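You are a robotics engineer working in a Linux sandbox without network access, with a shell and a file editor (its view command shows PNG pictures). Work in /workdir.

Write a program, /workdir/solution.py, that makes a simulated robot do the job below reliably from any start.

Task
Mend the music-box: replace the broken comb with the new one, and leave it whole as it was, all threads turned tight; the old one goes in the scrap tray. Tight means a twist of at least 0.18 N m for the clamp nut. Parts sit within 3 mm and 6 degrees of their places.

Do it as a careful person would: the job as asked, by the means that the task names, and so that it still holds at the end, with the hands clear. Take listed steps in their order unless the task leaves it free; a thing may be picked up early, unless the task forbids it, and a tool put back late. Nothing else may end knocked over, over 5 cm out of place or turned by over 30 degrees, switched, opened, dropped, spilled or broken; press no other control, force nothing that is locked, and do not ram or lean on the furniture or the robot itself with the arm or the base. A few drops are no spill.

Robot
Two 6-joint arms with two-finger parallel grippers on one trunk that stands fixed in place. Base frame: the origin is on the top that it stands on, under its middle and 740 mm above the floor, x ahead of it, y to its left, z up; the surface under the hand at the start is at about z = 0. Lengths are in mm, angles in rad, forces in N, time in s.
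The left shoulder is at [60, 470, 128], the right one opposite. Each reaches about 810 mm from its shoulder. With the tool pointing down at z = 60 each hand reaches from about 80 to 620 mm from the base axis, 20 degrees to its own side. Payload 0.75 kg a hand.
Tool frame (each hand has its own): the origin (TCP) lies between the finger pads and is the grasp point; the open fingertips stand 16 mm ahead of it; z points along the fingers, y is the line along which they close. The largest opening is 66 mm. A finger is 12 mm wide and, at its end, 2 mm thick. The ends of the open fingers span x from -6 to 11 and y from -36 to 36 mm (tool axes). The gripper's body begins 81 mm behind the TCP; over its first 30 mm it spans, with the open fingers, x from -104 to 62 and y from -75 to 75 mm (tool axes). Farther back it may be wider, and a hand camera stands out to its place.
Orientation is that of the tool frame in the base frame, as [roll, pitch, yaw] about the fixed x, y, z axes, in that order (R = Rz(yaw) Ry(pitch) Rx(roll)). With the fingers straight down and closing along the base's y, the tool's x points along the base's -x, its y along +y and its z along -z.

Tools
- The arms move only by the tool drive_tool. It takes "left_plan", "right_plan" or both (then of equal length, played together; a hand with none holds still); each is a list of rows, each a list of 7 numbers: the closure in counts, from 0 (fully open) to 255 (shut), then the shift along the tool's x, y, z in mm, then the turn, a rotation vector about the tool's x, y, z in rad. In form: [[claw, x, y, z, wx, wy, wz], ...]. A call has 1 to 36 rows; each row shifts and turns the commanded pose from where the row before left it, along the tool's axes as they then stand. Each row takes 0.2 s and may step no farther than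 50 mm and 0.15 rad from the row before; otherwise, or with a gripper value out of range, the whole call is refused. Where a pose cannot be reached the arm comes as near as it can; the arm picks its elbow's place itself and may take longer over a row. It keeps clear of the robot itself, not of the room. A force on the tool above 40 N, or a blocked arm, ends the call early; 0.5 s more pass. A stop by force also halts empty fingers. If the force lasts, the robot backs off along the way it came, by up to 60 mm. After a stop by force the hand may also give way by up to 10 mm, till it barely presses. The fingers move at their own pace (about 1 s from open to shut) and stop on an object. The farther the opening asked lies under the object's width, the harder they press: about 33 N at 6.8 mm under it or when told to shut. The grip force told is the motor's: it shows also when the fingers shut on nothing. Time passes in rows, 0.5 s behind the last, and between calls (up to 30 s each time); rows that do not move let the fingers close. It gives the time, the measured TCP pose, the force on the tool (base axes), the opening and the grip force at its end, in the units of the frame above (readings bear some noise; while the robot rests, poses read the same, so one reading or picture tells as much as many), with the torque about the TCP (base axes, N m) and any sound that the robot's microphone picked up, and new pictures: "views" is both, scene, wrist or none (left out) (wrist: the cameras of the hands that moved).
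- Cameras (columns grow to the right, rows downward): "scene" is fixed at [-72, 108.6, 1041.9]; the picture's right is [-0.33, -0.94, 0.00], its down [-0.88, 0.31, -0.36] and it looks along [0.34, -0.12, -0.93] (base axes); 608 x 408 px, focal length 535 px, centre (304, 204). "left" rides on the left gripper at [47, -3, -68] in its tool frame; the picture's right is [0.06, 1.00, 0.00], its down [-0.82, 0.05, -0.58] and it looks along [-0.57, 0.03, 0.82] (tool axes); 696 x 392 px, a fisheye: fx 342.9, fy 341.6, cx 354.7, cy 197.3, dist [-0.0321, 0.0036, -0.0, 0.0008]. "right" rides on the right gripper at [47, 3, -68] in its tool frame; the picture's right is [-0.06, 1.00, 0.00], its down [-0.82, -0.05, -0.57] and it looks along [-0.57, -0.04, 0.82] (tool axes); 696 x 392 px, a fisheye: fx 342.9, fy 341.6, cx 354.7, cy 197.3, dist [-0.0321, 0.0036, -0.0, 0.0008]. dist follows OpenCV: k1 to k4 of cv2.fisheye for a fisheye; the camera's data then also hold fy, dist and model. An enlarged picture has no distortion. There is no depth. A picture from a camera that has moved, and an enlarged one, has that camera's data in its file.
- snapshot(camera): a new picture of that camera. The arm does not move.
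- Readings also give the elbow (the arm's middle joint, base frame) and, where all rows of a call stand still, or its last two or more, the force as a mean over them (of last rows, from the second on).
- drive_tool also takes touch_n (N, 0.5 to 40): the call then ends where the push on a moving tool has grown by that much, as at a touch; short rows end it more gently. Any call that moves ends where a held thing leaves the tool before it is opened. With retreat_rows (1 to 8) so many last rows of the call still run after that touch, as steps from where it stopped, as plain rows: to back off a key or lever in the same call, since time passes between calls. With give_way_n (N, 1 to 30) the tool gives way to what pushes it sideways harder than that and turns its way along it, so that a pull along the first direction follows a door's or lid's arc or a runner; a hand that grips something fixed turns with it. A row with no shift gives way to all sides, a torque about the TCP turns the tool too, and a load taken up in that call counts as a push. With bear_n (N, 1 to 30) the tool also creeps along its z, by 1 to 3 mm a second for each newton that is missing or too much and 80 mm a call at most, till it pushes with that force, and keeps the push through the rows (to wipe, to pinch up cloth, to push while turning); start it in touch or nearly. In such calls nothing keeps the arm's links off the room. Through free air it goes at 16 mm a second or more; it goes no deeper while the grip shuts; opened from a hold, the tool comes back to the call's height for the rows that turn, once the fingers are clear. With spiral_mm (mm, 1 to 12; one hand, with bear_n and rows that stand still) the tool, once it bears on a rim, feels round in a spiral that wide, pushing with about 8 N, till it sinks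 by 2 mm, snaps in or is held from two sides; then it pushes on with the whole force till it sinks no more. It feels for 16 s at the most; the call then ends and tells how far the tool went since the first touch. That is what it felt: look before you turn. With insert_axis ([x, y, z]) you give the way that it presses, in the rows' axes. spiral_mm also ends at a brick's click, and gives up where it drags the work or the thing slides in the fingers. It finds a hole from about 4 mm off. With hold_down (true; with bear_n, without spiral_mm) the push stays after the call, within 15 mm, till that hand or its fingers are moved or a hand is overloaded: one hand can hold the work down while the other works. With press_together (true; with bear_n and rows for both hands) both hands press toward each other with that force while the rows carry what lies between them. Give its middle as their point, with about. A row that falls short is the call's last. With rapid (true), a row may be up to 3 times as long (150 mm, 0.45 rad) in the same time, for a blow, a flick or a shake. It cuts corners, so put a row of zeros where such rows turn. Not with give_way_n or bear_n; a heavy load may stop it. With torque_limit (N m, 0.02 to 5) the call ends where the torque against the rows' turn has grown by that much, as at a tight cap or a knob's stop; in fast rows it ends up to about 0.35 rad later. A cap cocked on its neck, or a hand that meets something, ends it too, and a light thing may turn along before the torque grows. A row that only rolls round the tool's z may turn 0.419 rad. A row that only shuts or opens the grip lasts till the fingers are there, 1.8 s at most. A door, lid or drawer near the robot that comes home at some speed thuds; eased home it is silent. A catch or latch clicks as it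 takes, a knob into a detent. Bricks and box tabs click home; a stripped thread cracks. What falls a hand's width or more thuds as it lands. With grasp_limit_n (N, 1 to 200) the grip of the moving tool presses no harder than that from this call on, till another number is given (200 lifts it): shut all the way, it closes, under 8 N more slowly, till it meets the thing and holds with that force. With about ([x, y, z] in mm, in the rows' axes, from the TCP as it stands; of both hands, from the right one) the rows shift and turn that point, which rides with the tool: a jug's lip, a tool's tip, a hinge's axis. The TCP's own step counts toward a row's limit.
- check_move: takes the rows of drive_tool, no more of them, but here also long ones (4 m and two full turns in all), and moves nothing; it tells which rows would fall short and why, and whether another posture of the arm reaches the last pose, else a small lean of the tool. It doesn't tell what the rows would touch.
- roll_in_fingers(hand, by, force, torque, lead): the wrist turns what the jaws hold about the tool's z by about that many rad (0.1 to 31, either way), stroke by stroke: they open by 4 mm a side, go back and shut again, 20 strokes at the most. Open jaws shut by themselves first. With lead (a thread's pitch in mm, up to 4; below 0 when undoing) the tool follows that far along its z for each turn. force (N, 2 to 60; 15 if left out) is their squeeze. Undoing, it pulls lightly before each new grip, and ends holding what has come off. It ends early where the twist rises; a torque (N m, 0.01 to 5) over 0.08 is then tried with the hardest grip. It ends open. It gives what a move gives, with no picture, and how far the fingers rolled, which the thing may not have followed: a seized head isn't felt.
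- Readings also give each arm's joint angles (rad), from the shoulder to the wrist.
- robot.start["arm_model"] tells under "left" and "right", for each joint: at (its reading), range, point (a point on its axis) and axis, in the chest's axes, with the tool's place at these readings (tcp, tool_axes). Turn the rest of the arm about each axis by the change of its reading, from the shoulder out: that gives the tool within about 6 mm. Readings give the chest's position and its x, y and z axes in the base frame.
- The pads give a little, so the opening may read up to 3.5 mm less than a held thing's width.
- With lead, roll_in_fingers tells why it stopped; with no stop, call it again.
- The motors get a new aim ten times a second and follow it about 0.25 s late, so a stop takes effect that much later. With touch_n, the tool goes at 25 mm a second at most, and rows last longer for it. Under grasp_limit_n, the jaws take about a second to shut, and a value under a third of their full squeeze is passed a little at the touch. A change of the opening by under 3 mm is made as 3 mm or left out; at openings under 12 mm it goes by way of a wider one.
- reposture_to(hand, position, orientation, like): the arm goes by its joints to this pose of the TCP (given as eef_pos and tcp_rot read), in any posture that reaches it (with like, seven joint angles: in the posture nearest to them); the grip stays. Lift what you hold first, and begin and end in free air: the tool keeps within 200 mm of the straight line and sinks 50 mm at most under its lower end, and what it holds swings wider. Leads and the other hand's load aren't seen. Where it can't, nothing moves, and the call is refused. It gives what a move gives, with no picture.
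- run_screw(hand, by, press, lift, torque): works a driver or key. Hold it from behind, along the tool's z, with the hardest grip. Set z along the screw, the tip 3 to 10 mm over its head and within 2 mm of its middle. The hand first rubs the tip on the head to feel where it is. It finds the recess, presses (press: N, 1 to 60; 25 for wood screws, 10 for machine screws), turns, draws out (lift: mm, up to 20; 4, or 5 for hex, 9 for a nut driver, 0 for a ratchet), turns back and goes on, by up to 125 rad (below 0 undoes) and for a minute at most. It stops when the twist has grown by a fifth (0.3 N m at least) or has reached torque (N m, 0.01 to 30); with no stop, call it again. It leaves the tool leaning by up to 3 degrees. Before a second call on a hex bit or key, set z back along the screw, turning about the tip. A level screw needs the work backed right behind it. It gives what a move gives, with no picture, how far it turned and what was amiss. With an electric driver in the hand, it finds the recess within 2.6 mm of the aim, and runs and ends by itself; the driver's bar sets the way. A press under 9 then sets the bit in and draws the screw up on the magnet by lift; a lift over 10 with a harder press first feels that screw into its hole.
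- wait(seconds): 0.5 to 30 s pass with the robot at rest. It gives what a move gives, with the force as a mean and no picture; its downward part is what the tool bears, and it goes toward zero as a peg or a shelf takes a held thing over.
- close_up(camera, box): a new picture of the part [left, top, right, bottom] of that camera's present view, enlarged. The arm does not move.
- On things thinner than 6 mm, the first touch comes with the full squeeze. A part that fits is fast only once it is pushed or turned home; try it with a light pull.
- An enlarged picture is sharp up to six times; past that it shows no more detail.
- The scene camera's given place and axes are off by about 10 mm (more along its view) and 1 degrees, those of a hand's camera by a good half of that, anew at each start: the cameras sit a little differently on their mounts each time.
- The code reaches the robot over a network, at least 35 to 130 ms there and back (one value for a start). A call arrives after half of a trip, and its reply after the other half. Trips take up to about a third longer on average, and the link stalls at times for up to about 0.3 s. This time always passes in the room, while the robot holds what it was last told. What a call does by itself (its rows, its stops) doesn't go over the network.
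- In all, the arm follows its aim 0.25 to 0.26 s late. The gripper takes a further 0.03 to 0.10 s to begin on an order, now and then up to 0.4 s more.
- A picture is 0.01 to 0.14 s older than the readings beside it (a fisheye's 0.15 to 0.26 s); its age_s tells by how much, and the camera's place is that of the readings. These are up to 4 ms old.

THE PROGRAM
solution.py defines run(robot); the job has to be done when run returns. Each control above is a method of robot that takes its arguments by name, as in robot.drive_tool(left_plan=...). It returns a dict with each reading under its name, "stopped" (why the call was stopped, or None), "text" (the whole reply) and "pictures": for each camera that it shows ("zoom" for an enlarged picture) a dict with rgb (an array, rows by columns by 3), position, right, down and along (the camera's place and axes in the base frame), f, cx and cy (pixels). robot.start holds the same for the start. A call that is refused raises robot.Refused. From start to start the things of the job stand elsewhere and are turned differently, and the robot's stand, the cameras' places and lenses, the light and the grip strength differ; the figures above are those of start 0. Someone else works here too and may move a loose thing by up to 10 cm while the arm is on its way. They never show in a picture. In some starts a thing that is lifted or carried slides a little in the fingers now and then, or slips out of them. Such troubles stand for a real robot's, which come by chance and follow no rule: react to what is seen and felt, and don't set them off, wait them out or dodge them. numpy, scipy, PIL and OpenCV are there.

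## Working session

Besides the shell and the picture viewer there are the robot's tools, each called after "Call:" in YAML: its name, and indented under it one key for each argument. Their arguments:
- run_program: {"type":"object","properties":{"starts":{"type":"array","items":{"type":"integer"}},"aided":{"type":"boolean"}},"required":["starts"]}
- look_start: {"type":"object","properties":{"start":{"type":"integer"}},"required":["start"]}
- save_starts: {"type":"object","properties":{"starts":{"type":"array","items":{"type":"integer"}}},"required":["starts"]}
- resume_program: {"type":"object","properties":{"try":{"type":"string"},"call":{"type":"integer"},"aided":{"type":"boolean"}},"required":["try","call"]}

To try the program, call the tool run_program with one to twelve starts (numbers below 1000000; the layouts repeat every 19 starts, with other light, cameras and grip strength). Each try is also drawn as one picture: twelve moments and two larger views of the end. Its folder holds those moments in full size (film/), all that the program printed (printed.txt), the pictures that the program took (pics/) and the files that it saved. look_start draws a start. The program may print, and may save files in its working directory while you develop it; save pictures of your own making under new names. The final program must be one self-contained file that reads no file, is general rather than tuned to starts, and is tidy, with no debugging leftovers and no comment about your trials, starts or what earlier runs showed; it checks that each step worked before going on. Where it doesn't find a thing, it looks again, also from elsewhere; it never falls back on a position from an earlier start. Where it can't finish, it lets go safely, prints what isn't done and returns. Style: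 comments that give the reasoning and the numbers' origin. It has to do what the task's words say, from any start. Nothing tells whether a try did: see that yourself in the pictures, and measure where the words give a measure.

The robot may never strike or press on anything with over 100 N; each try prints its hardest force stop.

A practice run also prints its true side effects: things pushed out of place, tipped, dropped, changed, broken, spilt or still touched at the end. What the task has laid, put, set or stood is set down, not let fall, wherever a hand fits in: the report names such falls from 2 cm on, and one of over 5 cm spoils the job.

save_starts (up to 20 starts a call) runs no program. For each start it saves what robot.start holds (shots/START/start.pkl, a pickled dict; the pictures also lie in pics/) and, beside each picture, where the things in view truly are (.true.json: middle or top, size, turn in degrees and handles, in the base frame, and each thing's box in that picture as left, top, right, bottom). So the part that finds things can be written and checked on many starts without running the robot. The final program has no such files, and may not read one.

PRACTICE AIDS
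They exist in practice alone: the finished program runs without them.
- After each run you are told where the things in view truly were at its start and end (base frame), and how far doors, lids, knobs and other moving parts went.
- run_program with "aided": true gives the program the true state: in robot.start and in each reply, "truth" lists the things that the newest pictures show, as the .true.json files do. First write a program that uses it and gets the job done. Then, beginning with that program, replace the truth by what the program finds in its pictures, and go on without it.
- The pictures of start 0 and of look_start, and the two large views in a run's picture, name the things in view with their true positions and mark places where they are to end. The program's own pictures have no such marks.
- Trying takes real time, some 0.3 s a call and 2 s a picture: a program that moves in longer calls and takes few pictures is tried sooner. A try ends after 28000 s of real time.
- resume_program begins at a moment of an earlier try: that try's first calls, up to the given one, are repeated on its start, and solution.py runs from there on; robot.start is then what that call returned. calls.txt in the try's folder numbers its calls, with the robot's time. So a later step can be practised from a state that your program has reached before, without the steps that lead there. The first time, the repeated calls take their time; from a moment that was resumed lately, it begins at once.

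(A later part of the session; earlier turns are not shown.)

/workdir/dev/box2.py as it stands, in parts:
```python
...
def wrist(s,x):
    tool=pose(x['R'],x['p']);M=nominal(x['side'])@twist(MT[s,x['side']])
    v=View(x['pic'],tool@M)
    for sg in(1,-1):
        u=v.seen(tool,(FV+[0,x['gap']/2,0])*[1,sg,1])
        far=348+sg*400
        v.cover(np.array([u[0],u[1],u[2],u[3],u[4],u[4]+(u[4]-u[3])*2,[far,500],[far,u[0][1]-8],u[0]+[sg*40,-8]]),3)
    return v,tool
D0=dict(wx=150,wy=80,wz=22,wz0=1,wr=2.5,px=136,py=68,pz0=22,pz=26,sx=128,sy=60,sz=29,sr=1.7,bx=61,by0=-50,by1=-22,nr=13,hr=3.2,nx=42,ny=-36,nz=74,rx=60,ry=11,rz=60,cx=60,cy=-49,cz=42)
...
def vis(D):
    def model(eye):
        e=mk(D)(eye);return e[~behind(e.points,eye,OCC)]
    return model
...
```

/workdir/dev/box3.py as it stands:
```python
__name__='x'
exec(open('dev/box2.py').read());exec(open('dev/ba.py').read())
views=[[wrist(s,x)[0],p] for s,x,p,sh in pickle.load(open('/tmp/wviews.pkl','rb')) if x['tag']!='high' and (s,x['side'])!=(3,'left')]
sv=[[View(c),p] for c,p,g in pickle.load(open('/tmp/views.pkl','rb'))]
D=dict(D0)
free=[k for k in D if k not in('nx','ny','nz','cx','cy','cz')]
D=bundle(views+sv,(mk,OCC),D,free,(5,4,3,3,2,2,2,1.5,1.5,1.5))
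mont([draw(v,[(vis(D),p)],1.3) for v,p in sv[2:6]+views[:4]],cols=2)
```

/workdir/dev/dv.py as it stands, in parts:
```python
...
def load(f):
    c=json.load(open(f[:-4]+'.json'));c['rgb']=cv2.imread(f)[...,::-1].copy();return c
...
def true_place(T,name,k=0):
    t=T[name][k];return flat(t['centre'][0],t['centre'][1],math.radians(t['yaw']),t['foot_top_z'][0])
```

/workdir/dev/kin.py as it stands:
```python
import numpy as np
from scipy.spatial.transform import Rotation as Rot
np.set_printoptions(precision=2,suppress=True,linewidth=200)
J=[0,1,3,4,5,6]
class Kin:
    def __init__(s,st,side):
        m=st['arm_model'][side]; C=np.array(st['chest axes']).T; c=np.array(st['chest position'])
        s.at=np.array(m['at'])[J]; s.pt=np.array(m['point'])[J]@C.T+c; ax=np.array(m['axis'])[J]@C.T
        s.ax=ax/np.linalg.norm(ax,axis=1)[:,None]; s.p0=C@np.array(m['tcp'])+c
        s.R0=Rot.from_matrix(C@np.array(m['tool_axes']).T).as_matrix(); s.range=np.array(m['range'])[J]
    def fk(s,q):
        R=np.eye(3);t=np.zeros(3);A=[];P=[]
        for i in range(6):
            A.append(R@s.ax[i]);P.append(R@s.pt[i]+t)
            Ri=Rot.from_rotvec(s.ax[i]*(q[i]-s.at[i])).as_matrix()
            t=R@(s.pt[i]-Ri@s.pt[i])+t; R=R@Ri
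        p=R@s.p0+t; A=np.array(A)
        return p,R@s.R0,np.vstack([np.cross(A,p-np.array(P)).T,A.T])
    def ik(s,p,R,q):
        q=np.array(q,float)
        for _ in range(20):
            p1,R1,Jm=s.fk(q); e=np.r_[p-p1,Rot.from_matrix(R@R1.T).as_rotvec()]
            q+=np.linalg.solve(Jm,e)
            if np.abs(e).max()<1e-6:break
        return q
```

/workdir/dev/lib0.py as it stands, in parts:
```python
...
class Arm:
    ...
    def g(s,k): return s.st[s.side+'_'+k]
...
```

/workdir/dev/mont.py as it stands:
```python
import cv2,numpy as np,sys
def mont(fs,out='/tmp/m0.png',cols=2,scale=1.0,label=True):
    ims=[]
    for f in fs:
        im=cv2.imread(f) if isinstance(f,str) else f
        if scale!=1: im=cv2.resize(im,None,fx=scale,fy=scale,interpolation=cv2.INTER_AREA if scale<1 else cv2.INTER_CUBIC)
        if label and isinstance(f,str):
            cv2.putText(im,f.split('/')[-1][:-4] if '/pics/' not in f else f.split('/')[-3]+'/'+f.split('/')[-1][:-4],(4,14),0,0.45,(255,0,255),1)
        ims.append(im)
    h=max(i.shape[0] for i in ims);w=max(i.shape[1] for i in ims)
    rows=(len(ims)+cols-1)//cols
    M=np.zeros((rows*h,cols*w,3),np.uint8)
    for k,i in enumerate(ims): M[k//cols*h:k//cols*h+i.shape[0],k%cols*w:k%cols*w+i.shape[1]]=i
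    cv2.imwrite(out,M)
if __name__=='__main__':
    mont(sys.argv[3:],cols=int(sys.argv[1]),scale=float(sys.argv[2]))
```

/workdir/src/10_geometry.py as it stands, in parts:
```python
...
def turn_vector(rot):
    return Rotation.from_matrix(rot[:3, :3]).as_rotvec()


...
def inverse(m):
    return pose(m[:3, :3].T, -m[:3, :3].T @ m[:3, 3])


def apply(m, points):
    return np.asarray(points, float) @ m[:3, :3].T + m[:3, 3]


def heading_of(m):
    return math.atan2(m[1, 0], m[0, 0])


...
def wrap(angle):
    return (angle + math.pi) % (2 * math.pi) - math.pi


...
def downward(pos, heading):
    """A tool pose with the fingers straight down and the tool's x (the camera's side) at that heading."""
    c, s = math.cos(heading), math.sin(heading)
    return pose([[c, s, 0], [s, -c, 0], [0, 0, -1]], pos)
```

View /tmp/m0.png

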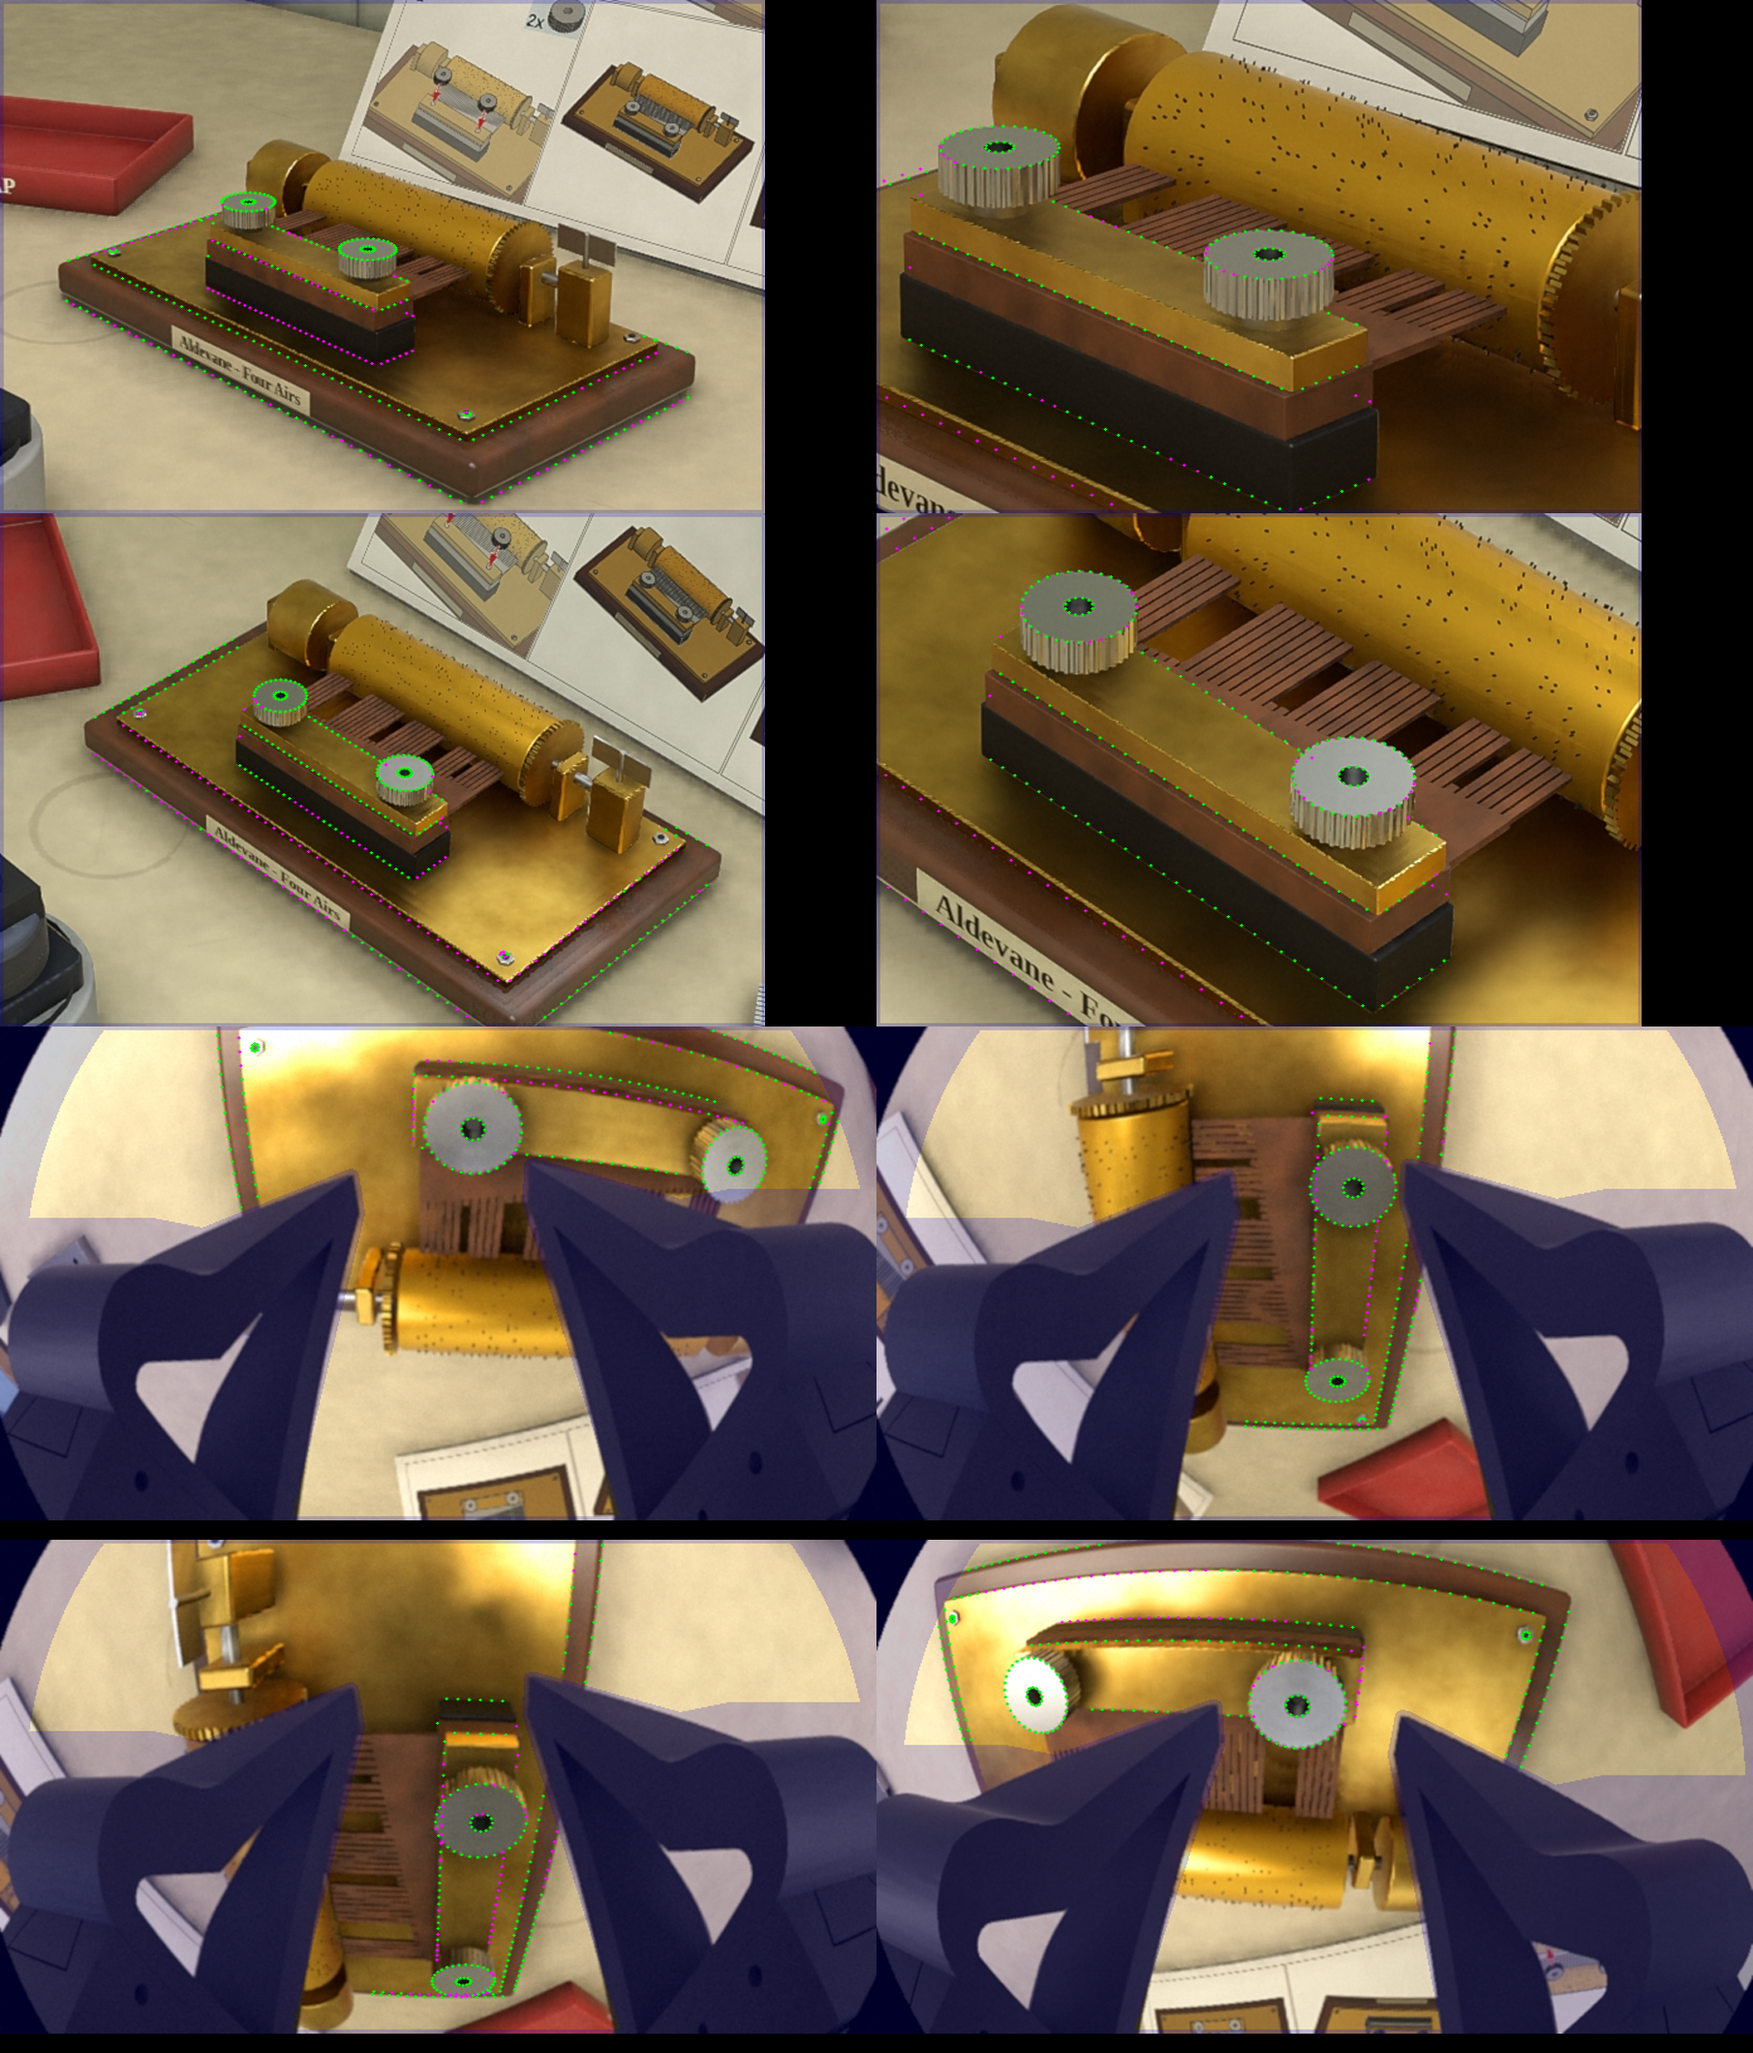

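```bash
cd /workdir
cat > /tmp/a.py <<'E'
exec(open('dev/dv.py').read())
from kin import *
for s in range(19):
    st=pickle.load(open(f'shots/{s}/start.pkl','rb'))
    T={}
    for f in glob.glob(f'shots/{s}/pics/*.true.json'):
        for t in json.load(open(f))['things']:T.setdefault(t['name'],[]).append(t)
    K={h:Kin(st,h) for h in('left','right')}
    if s==0:
        k=K['right'];print(k.pt,k.p0,np.linalg.norm(k.pt[2]-k.pt[1]),np.linalg.norm(k.pt[4]-k.pt[2]),np.linalg.norm(k.p0-k.pt[4]))
    B=true_place(T,'musical box');out=f'{s:2d} box {B[:2,3]} {math.degrees(heading_of(B)):.0f}'
    for h,sg in(('left',-1),('right',1)):
        out+=f' | {h}'
        for x in(-42,0,42,63,104):
            out+=' %.0f'%np.linalg.norm(apply(B,[sg*x,-36,0])[:2]-K[h].pt[0][:2])
    if 'new comb' in T:
        C=true_place(T,'new comb');g=apply(C,[63,-21,0]);d=g[:2]-K['right'].pt[0][:2]
        out+=f' | comb {C[:2,3]} {math.degrees(heading_of(C)):.0f} r {np.linalg.norm(d):.0f} j6 {math.degrees(wrap(math.pi+math.atan2(d[1],d[0])-heading_of(C))):.0f}'
    if 'scrap tray' in T:
        C=true_place(T,'scrap tray');out+=f' | tray {C[:2,3]} {math.degrees(heading_of(C)):.0f}'
    if 'leaflet' in T:
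        C=true_place(T,'leaflet');out+=f' | leaf {C[:2,3]} {math.degrees(heading_of(C)):.0f}'
    print(out,K['left'].pt[0])
E
python /tmp/a.py
```

```text
[[  60.09 -469.88   80.  ]
 [  60.09 -469.88  128.  ]
 [ 142.95 -365.54  403.4 ]
 [ 265.18 -211.69  440.4 ]
 [ 326.35 -134.67  458.9 ]
 [ 325.45 -135.67  354.2 ]] [ 324.75 -136.57  259.2 ] 305.9347362431144 300.0352544461107 199.71544757726477
 0 box [203. -20.] -65 | left 558 517 476 456 416 | right 482 448 417 402 374 | comb [ 418. -257.] -79 r 379 j6 -78 | tray [280. 303.] -104 | leaf [610.  67.] -81 [ 59.71 470.12  80.  ]
 1 box [298.  88.] -119 | left 442 419 399 390 376 | right 653 611 570 549 509 | comb [ 210. -271.] -101 r 184 j6 -29 | tray [307. 392.] -76 | leaf [583.  95.] -93 [ 59.71 470.02  80.1 ]
 2 box [208.  96.] -88 | left 432 392 351 331 292 | right 617 576 535 515 475 | comb [ 278. -145.] -20 r 392 j6 -114 | tray [311. 406.] -73 | leaf [508.  12.] -92 [ 59.81 470.02  80.  ]
 3 box [ 234. -164.] -76 | left 699 658 616 595 554 | right 362 328 297 282 256 | comb [ 270. -414.] 144 r 204 j6 69 | tray [211. 210.] -58 | leaf [495. -82.] -88 [ 59.9 469.9  79.9]
 4 box [291. -99.] -101 | left 632 595 559 542 508 | right 466 426 385 366 327 | comb [ 295. -357.] -132 r 195 j6 -24 | tray [253. 237.] -122 | leaf [547. -94.] -88 [ 60.  470.   80.1]
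 5 box [268. -22.] -75 | left 572 530 489 468 427 | right 506 472 439 423 393 | comb [ 413. -294.] -124 r 329 j6 -32 | tray [208. 303.] -80 | leaf [560.  23.] -100 [ 59.71 469.92  79.9 ]
 6 box [290. -92.] -68 | left 650 608 566 545 505 | right 442 414 389 377 357 | comb [ 386. -351.] 5 r 404 j6 -170 | tray [187. 234.] -121 | leaf [546. -46.] -90 [ 59.71 470.12  80.2 ]
 7 box [241.  16.] -115 | left 495 463 434 420 395 | right 564 523 481 460 420 | comb [ 289. -271.] -109 r 238 j6 -33 | tray [280. 338.] -96 | leaf [532.  56.] -99 [ 59.81 470.12  79.9 ]
 8 box [263.  -7.] -95 | left 541 503 465 446 410 | right 536 495 455 435 396 | comb [ 190. -283.] -45 r 205 j6 -96 | tray [319. 322.] -65 | leaf [547. -37.] -90 [ 59.8 470.   79.8]
 9 box [278. -50.] -50 | left 615 575 536 517 480 | right 459 440 424 418 408 | comb [ 224. -317.] -101 r 162 j6 -43 | tray [229. 266.] -80 | leaf [621.  65.] -89 [ 60.11 469.92  79.8 ]
10 box [287. -21.] -110 | left 548 516 486 471 444 | right 542 500 458 437 396 | comb [ 212. -338.] -74 r 163 j6 -82 | tray [318. 316.] -97 | leaf [565.  27.] -96 [ 59.9 470.1  80. ]
11 box [293.  14.] -46 | left 563 524 485 465 428 | right 521 503 490 484 475 | comb [ 232. -317.] 130 r 261 j6 106 | tray [243. 359.] -117 | leaf [573.  35.] -88 [ 59.71 470.02  80.1 ]
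12 box [213. -53.] -124 | left 547 518 491 478 455 | right 494 454 414 395 357 | comb [ 338. -339.] -47 r 313 j6 -120 | tray [354. 283.] -86 | leaf [616.  15.] -97 [ 59.91 470.12  80.1 ]
13 box [230. -31.] -130 | left 523 499 477 467 450 | right 522 483 445 426 390 | comb [ 440. -271.] -174 r 380 j6 28 | tray [263. 297.] -121 | leaf [618.  72.] -93 [ 59.91 470.12  80.2 ]
14 box [ 215. -108.] -67 | left 646 605 563 543 503 | right 401 369 339 325 300 | comb [ 298. -423.] 10 r 306 j6 177 | tray [222. 241.] -83 | leaf [522. -82.] -88 [ 59.91 470.02  79.9 ]
15 box [225. -82.] -131 | left 571 546 523 513 495 | right 473 434 396 377 340 | comb [ 259. -342.] 16 r 293 j6 -171 | tray [374. 297.] -77 | leaf [ 570. -115.] -87 [ 60.  469.9  80.3]
16 box [210.   0.] -58 | left 543 503 464 444 406 | right 496 466 439 426 403 | comb [ 299. -281.] 23 r 362 j6 -171 | tray [316. 359.] -58 | leaf [585. 104.] -85 [ 60.  470.   80.1]
17 box [247. -10.] -89 | left 544 504 464 444 405 | right 523 483 444 424 387 | comb [ 246. -274.] 30 r 327 j6 -170 | tray [195. 287.] -118 | leaf [481. -50.] -91 [ 60.  470.1  80.1]
18 box [349. -46.] -73 | left 626 585 543 522 482 | right 514 486 459 447 424 | comb [ 365. -396.] -161 r 250 j6 -2 | tray [281. 301.] -109 | leaf [ 635. -146.] -92 [ 60.1 469.8  80. ]
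```

```bash
cd /workdir; cat > dev/an4.py <<'E'
__name__='x'
exec(open('dev/box2.py').read())
from kin import Kin,J
D=dict(D0,**{'wx': 149.27, 'wy': 79.31, 'wz': 21.2, 'wz0': 0.41, 'wr': 3.7, 'px': 134.33, 'py': 66.98, 'pz0': 21.96, 'pz': 26.16, 'sx': 125.74, 'sy': 58.06, 'sz': 29.05, 'sr': 1.59, 'bx': 61.76, 'by0': -48.97, 'by1': -22.59, 'nr': 13.11, 'hr': 3.16, 'rx': 59.89, 'ry': 10.96, 'rz': 59.65})
G={}
for s,x,p,sh in pickle.load(open('/tmp/wviews.pkl','rb')):
    v,tool=wrist(s,x);g=true_place(x['truth'],'musical box')
    f=fit(v,vis(D),g,[20,20,20,.06,.06,.06],(4,3,2,1.5),p)
    if f.count>140: G.setdefault((s,x['side']),[]).append((x,tool,g@inverse(f.place)@tool,g,f))
for (s,side),L in G.items():
    K=Kin(pickle.load(open(f'shots/{s}/start.pkl','rb')),side)
    A=[];b=[];W=np.array([1,1,1,200,200,200.])
    for x,tool,true,g,f in L:
        q=np.array(x['q'])[J];Jm=K.fk(q)[2];e=np.r_[true[:3,3]-tool[:3,3],turn_vector(true[:3,:3]@tool[:3,:3].T)]
        A.append(Jm*W[:,None]);b.append(e*W)
    A=np.vstack(A+[np.eye(6)/.05]);b=np.concatenate(b+[np.zeros(6)]);d=np.linalg.lstsq(A,b,rcond=None)[0]
    print(s,side,'dq',d*57.3)
    for k,(x,tool,true,g,f) in enumerate(L):
        u=np.array([1,1,1,.2865,.2865,.2865]);print('    %-6s'%x['tag'],round(f.share,2),b[6*k:6*k+6]*u,(b-A@d)[6*k:6*k+6]*u)
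E
python dev/an4.py
```

```text
1 right dq [-1.16  0.29 -0.16  0.63  2.69 -6.83]
    nut    0.81 [ 5.47 -9.58 -1.08 -2.57  1.38  5.77] [-0.42  2.03  0.96 -0.09 -0.14  0.  ]
    nut90  0.82 [  6.14 -11.87  -2.58  -2.49   1.54   5.85] [ 0.25 -0.3  -0.46 -0.02  0.11  0.06]
    end    0.73 [  6.09 -12.12  -2.    -2.63   1.7    5.64] [ 0.64 -0.83 -0.15 -0.17  0.17  0.01]
1 left dq [-0.26 -0.12  0.13 -0.14  0.57  1.88]
    high   0.72 [0.23 2.72 0.02 0.69 0.24 2.1 ] [-0.6  -0.74 -0.19  0.12  0.1  -0.05]
    nut    0.82 [-0.37  3.21  0.4   0.51  0.29  2.04] [-0.77 -0.25  0.2  -0.04  0.09 -0.05]
    nut90  0.72 [1.02 4.07 0.15 0.58 0.1  2.16] [ 0.62  0.61 -0.02  0.03 -0.12  0.07]
    end    0.69 [0.85 3.9  0.35 0.49 0.15 2.14] [ 0.73  0.46  0.17 -0.05 -0.1   0.05]
11 right dq [-2.45 -0.77  0.92  5.    1.17 -0.99]
    high   0.9 [ -0.35 -15.02   1.     1.04   4.73  -0.48] [-2.07 -6.34 -0.96  0.34 -0.18 -0.53]
    nut    0.93 [-1.81 -7.74  0.45  1.34  4.96 -2.09] [-1.24  0.98 -1.4   0.11 -0.    0.22]
    nut90  0.88 [ 0.24 -8.09  1.46  1.48  4.94 -2.11] [ 0.8   0.68 -0.28  0.28 -0.03  0.18]
    end    0.89 [ 0.37 -7.14  1.67  1.73  4.89 -2.44] [ 1.57  1.54 -0.16  0.25  0.06  0.15]
11 left dq [ 0.45  1.09 -1.49 -3.49  3.06 -0.57]
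    high   0.87 [ 4.05  8.58 -3.98  3.94 -1.43  0.3 ] [ 0.12 -0.21 -1.49  0.19  0.43  0.02]
    nut    0.93 [ 6.27  5.75 -1.25  3.56 -2.37 -1.7 ] [ 0.28 -1.25  0.28 -0.17 -0.15 -0.06]
    nut90  0.86 [ 5.32  7.35 -0.63  3.8  -2.36 -1.66] [-0.64  0.34  0.98  0.07 -0.14 -0.02]
    end    0.84 [ 6.53  7.54 -0.73  3.6  -2.35 -1.91] [ 0.31  1.11  0.48 -0.06 -0.13  0.05]
12 right dq [-0.68 -0.92  0.98  2.75 -0.91  1.76]
    high   0.81 [-3.53 -1.26  1.53  1.66  2.42 -2.06] [ 0.82 -1.15 -0.44  0.07  0.04  0.03]
    nut    0.9 [-4.57  1.14  1.67  1.61  2.43 -3.32] [-0.11  1.68 -0.08  0.16  0.1  -0.04]
    nut90  0.87 [-5.04 -1.01  1.56  1.34  2.19 -3.26] [-0.58 -0.46 -0.2  -0.1  -0.14  0.02]
    end    0.81 [-4.89 -1.15  1.87  1.33  2.26 -3.5 ] [-0.35 -0.34  0.43 -0.05 -0.04 -0.03]
12 left dq [-1.4  -0.12  0.38  2.22  1.97  1.61]
    high   0.79 [ 3.33 11.86 -0.76  1.44  2.56  2.33] [-0.26  3.1   0.02 -0.22  0.06  0.19]
    nut    0.84 [ 0.6   8.71 -2.24  1.59  3.09  3.23] [-0.98 -0.72 -1.26  0.11  0.33 -0.14]
    nut90  0.7 [ 1.86  9.49 -1.08  1.29  2.51  3.28] [ 0.31  0.11 -0.16 -0.19 -0.25 -0.08]
    end    0.83 [ 1.36  8.95 -1.07  1.11  2.6   3.6 ] [ 0.52 -0.58 -0.05 -0.24 -0.19  0.04]
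13 right dq [-0.22  0.28 -0.26 -0.69  1.06 -2.12]
    high   0.73 [ 4.76 -5.61 -0.79 -1.06 -0.27  2.01] [ 1.52 -1.94  0.19  0.2   0.04  0.25]
    nut    0.9 [ 3.09 -1.26 -1.63 -0.99 -0.28  1.85] [-0.15  2.2  -0.74  0.22  0.08 -0.24]
    nut90  0.89 [ 2.15 -3.74 -0.9  -1.36 -0.55  2.07] [-1.1  -0.3  -0.   -0.14 -0.17 -0.01]
    end    0.85 [ 2.63 -3.6  -0.71 -1.44 -0.51  2.17] [-0.56 -0.32  0.06 -0.23 -0.14  0.03]
13 left dq [ 0.6  -0.79  1.18  0.46 -2.3   1.94]
    high   0.75 [-5.83 -2.53  0.11 -2.25 -0.31  1.42] [-0.66  3.56 -0.91 -0.27 -0.14  0.23]
    nut    0.8 [-6.34 -5.9  -0.11 -2.07 -0.34  1.36] [-1.3  -0.88 -0.67 -0.12 -0.07 -0.08]
    nut90  0.68 [-4.4  -5.74  0.21 -2.06 -0.14  1.41] [ 0.63 -0.71 -0.34 -0.1   0.13 -0.02]
    end    0.62 [-3.84 -5.22  0.83 -1.99 -0.36  1.35] [ 0.9  -0.21  0.36 -0.06  0.01 -0.11]
14 right dq [-2.38 -0.96  0.19  3.97  1.87 -2.31]
    high   0.87 [ -1.43 -12.66   5.66   0.5    3.72  -0.42] [ 0.15 -3.81  0.42  0.18 -0.41 -0.36]
    nut    0.92 [-3.64 -5.13  4.63  0.54  3.99 -1.41] [-1.79  1.99 -0.24  0.02  0.18  0.15]
    nut90  0.87 [-1.22 -6.71  3.75  0.54  4.1  -1.51] [ 0.68  0.54 -0.94  0.05  0.3   0.07]
    end    0.86 [-1.4  -5.71  3.9   0.67  3.84 -1.61] [ 1.17  0.93 -0.68 -0.04  0.16  0.16]
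14 left dq [-0.91 -2.15  3.05  4.39 -2.44 -1.81]
    nut    0.91 [-6.59 -0.52  5.41 -2.64  3.77 -1.49] [-0.57  1.04  0.09 -0.3  -0.24 -0.06]
    nut90  0.89 [-6.24  0.47  4.58 -2.43  4.06 -1.32] [-0.19  1.97 -0.72 -0.09  0.04  0.05]
    end    0.81 [-6.56 -0.32  4.23 -2.41  4.21 -0.58] [ 0.47 -1.31  0.05 -0.12  0.16  0.  ]
18 right dq [ 0.01  0.46 -0.25 -1.35  0.9  -2.5 ]
    high   0.86 [ 1.41 -3.69 -2.37 -1.44 -0.57  2.3 ] [-1.5   0.12  0.22  0.23 -0.06  0.13]
    nut    0.94 [ 1.84 -3.74 -2.53 -1.51 -0.52  2.81] [-0.62  0.56 -0.07  0.16 -0.09 -0.02]
    nut90  0.94 [ 3.   -5.54 -2.73 -1.72 -0.43  2.78] [ 0.51 -1.25 -0.3  -0.04  0.   -0.04]
    end    0.88 [ 3.76 -4.28 -2.5  -1.98 -0.2   2.88] [ 1.6   0.09 -0.19 -0.31  0.12 -0.05]
18 left dq [ 1.05  1.09 -1.78 -3.14  1.02 -2.09]
    high   0.94 [-0.62 -0.31 -4.75  2.17 -1.91 -1.7 ] [-0.56 -0.2  -3.03  0.51  0.27 -0.09]
    nut    0.96 [ 1.96 -3.2   2.02  1.25 -2.66 -3.22] [ 0.02 -1.51  3.01 -0.44 -0.02 -0.05]
    nut90  0.84 [ 2.25 -0.8  -1.84  1.69 -2.83 -2.99] [ 0.31  0.89 -0.84  0.   -0.15  0.13]
    end    0.88 [ 2.81 -1.25  0.05  1.54 -2.78 -3.57] [ 0.07  1.16  0.62 -0.16 -0.17 -0.  ]
3 right dq [ 0.69 -1.96  1.34  3.8  -3.62  3.76]
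    high   0.9 [-11.06  10.07   3.8    5.52   1.34  -3.57] [ 2.45 -1.46 -0.39  0.02 -0.2  -0.48]
    nut    0.95 [-12.44  15.42   3.75   5.46   1.03  -4.42] [-1.7   2.64  0.03  0.03  0.16  0.16]
    nut90  0.88 [-10.46  12.38   3.19   5.48   0.91  -4.63] [ 0.15 -0.46 -0.49  0.08  0.07 -0.03]
    end    0.84 [-10.58  13.01   3.98   5.51   0.52  -4.45] [-1.3  -0.32  0.78  0.06  0.1   0.31]
3 left dq [ 1.03 -0.44  0.7  -1.17 -1.87 -0.47]
    nut90  0.89 [-5.2  -6.29  0.48 -1.42 -1.69 -1.  ] [-0.97  0.43 -0.38 -0.22 -0.19  0.01]
    end    0.82 [-4.71 -5.03  0.4  -1.68 -1.44 -1.18] [ 0.4   1.54 -0.45 -0.37  0.01 -0.02]
8 right dq [ 1.42  0.49 -0.56 -3.44 -0.18  1.57]
    high   0.86 [ 0.89  3.55 -0.84 -0.88 -3.06 -1.12] [ 0.68  0.72  0.45 -0.    0.15 -0.09]
    nut    0.93 [ 0.34  3.87 -1.32 -1.02 -3.39  0.62] [-1.08  1.05 -0.22 -0.03 -0.19 -0.05]
    nut90  0.9 [ 1.99  2.16 -0.94 -1.04 -3.12  0.71] [ 0.54 -0.66  0.16 -0.06  0.07  0.02]
    end    0.9 [ 1.84  2.17 -0.92 -1.03 -3.09  1.06] [-0.03 -0.61  0.01 -0.04  0.02  0.1 ]
8 left dq [-1.83 -0.46  0.18  2.76  2.35 -7.29]
    high   0.84 [ 1.51 12.4   3.2   0.95  3.25 -6.21] [-1.76  1.21  0.03 -0.12 -0.04  0.01]
    nut    0.94 [ 1.04  9.53  2.5   0.86  3.46 -4.96] [-0.71 -0.8  -0.25 -0.1   0.22 -0.11]
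    nut90  0.77 [ 2.49 10.59  2.63  0.84  3.16 -4.76] [ 0.8   0.29 -0.19 -0.09 -0.12  0.1 ]
    end    0.74 [ 2.7  10.33  2.36  0.92  3.25 -4.7 ] [ 1.72  0.24 -0.31  0.07  0.02 -0.08]
```

```bash
cd /workdir; cat > /tmp/a.py <<'E'
exec(open('dev/dv.py').read())
from kin import *
st=pickle.load(open(f'shots/0/start.pkl','rb'))
for side in('right','left'):
  K=Kin(st,side);print(K.ax)
  for r in(140,170,200,250,350,450,520,560):
    for z in(15,80):
        a=1.0*(1 if side=='right' else -1);T=downward(K.pt[0]*[1,1,0]+[r*math.cos(a),r*math.sin(a),z],a+math.pi)
        q=K.at.copy()
        for t in np.linspace(0,1,10):q=K.ik(K.p0+(T[:3,3]-K.p0)*t,T[:3,:3],q)
        Jm=K.fk(q)[2];print(side,r,z,q*57.3,np.linalg.solve(Jm,[0,0,-10,0,0,0])*1e3)
E
python /tmp/a.py
```

```text
[[ 0.    0.    1.  ]
 [-0.78  0.62  0.  ]
 [-0.78  0.62  0.  ]
 [ 0.61  0.77  0.19]
 [-0.78  0.62  0.  ]
 [-0.01 -0.01 -1.  ]]
right 140 15 [ 57.28 -25.23 159.69  -0.    45.61  -0.04] [  0.    43.76  18.06  -0.01 -61.82   0.01]
right 140 80 [ 57.28 -37.04 151.39  -0.    65.72  -0.04] [  0.    21.03  25.8   -0.   -46.83   0.  ]
right 170 15 [ 57.28 -18.19 154.51  -0.    43.75  -0.04] [  0.    39.53  15.8   -0.01 -55.33   0.01]
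right 170 80 [ 57.28 -29.49 147.05  -0.    62.5   -0.04] [  0.    21.7   23.72  -0.   -45.41   0.  ]
right 200 15 [ 57.28 -12.12 149.05  -0.01  43.13  -0.04] [  0.    35.56  14.07  -0.01 -49.63   0.01]
right 200 80 [ 57.28 -22.69 142.27  -0.    60.48  -0.04] [  0.    21.4   21.91  -0.   -43.31   0.  ]
right 250 15 [ 57.28  -3.3  139.43  -0.    43.93  -0.04] [  0.    29.98  12.02  -0.01 -42.01   0.01]
right 250 80 [ 57.28 -12.59 133.5   -0.    59.15  -0.04] [  0.    19.86  19.55  -0.   -39.41   0.  ]
right 350 15 [ 57.28  12.15 118.17  -0.    49.75  -0.04] [  0.    22.11   9.88  -0.   -31.98   0.  ]
right 350 80 [ 57.28   5.06 113.17  -0.    61.83  -0.04] [  0.    15.81  16.89  -0.   -32.7    0.  ]
right 450 15 [57.28 27.51 92.92 -0.   59.64 -0.04] [  0.    16.73   9.55  -0.   -26.28   0.  ]
right 450 80 [57.28 22.21 87.99 -0.   69.86 -0.04] [  0.    11.59  16.98  -0.   -28.57   0.  ]
right 520 15 [57.28 40.11 70.26 -0.   69.69 -0.04] [  0.    13.27  11.02  -0.   -24.28   0.  ]
right 520 80 [57.28 36.19 64.43 -0.   79.44 -0.04] [  0.     7.52  20.64  -0.   -28.16   0.  ]
right 560 15 [57.28 49.48 52.64 -0.   77.94 -0.04] [  0.    10.37  14.28  -0.   -24.65   0.  ]
right 560 80 [57.28 47.06 44.68 -0.   88.32 -0.04] [  0.     1.8   29.98  -0.   -31.78   0.  ]
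[[ 0.    0.   -1.  ]
 [ 0.8   0.61  0.  ]
 [ 0.8   0.61  0.  ]
 [-0.59  0.78 -0.2 ]
 [ 0.8   0.61 -0.  ]
 [ 0.01 -0.01  1.  ]]
left 140 15 [ 57.32 -25.27 159.73  -0.    45.6   -0.05] [  0.    43.77  18.07  -0.   -61.84   0.  ]
left 140 80 [ 57.32 -37.07 151.42  -0.    65.71  -0.05] [  0.    21.02  25.81  -0.   -46.84  -0.  ]
left 170 15 [ 57.32 -18.22 154.55  -0.    43.74  -0.05] [  0.    39.54  15.81  -0.   -55.35   0.  ]
left 170 80 [ 57.32 -29.52 147.08  -0.    62.5   -0.05] [  0.    21.69  23.73  -0.   -45.42  -0.  ]
left 200 15 [ 57.32 -12.14 149.09  -0.    43.12  -0.05] [  0.    35.57  14.08  -0.   -49.65   0.  ]
left 200 80 [ 57.32 -22.72 142.3   -0.    60.47  -0.05] [  0.    21.39  21.93  -0.   -43.32  -0.  ]
left 250 15 [ 57.33  -3.32 139.46  -0.    43.91  -0.05] [  0.    29.99  12.03  -0.   -42.02   0.  ]
left 250 80 [ 57.33 -12.61 133.54  -0.    59.14  -0.05] [  0.    19.86  19.56  -0.   -39.42  -0.  ]
left 350 15 [ 57.33  12.13 118.2   -0.    49.72  -0.05] [  0.    22.11   9.88  -0.   -31.99   0.  ]
left 350 80 [ 57.33   5.04 113.2   -0.    61.81  -0.05] [  0.    15.81  16.9   -0.   -32.71  -0.  ]
left 450 15 [57.33 27.5  92.95 -0.   59.62 -0.05] [  0.    16.73   9.55  -0.   -26.28  -0.  ]
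left 450 80 [57.33 22.2  88.02 -0.   69.84 -0.05] [  0.    11.59  16.99  -0.   -28.58  -0.  ]
left 520 15 [57.33 40.1  70.29 -0.   69.67 -0.05] [  0.    13.27  11.02  -0.   -24.29  -0.  ]
left 520 80 [57.33 36.18 64.45 -0.   79.42 -0.05] [  0.     7.52  20.65  -0.   -28.17  -0.  ]
left 560 15 [57.33 49.47 52.67 -0.   77.92 -0.05] [  0.    10.37  14.29  -0.   -24.66  -0.  ]
left 560 80 [57.33 47.06 44.7  -0.   88.31 -0.05] [  0.     1.79  30.    -0.   -31.8   -0.  ]
```

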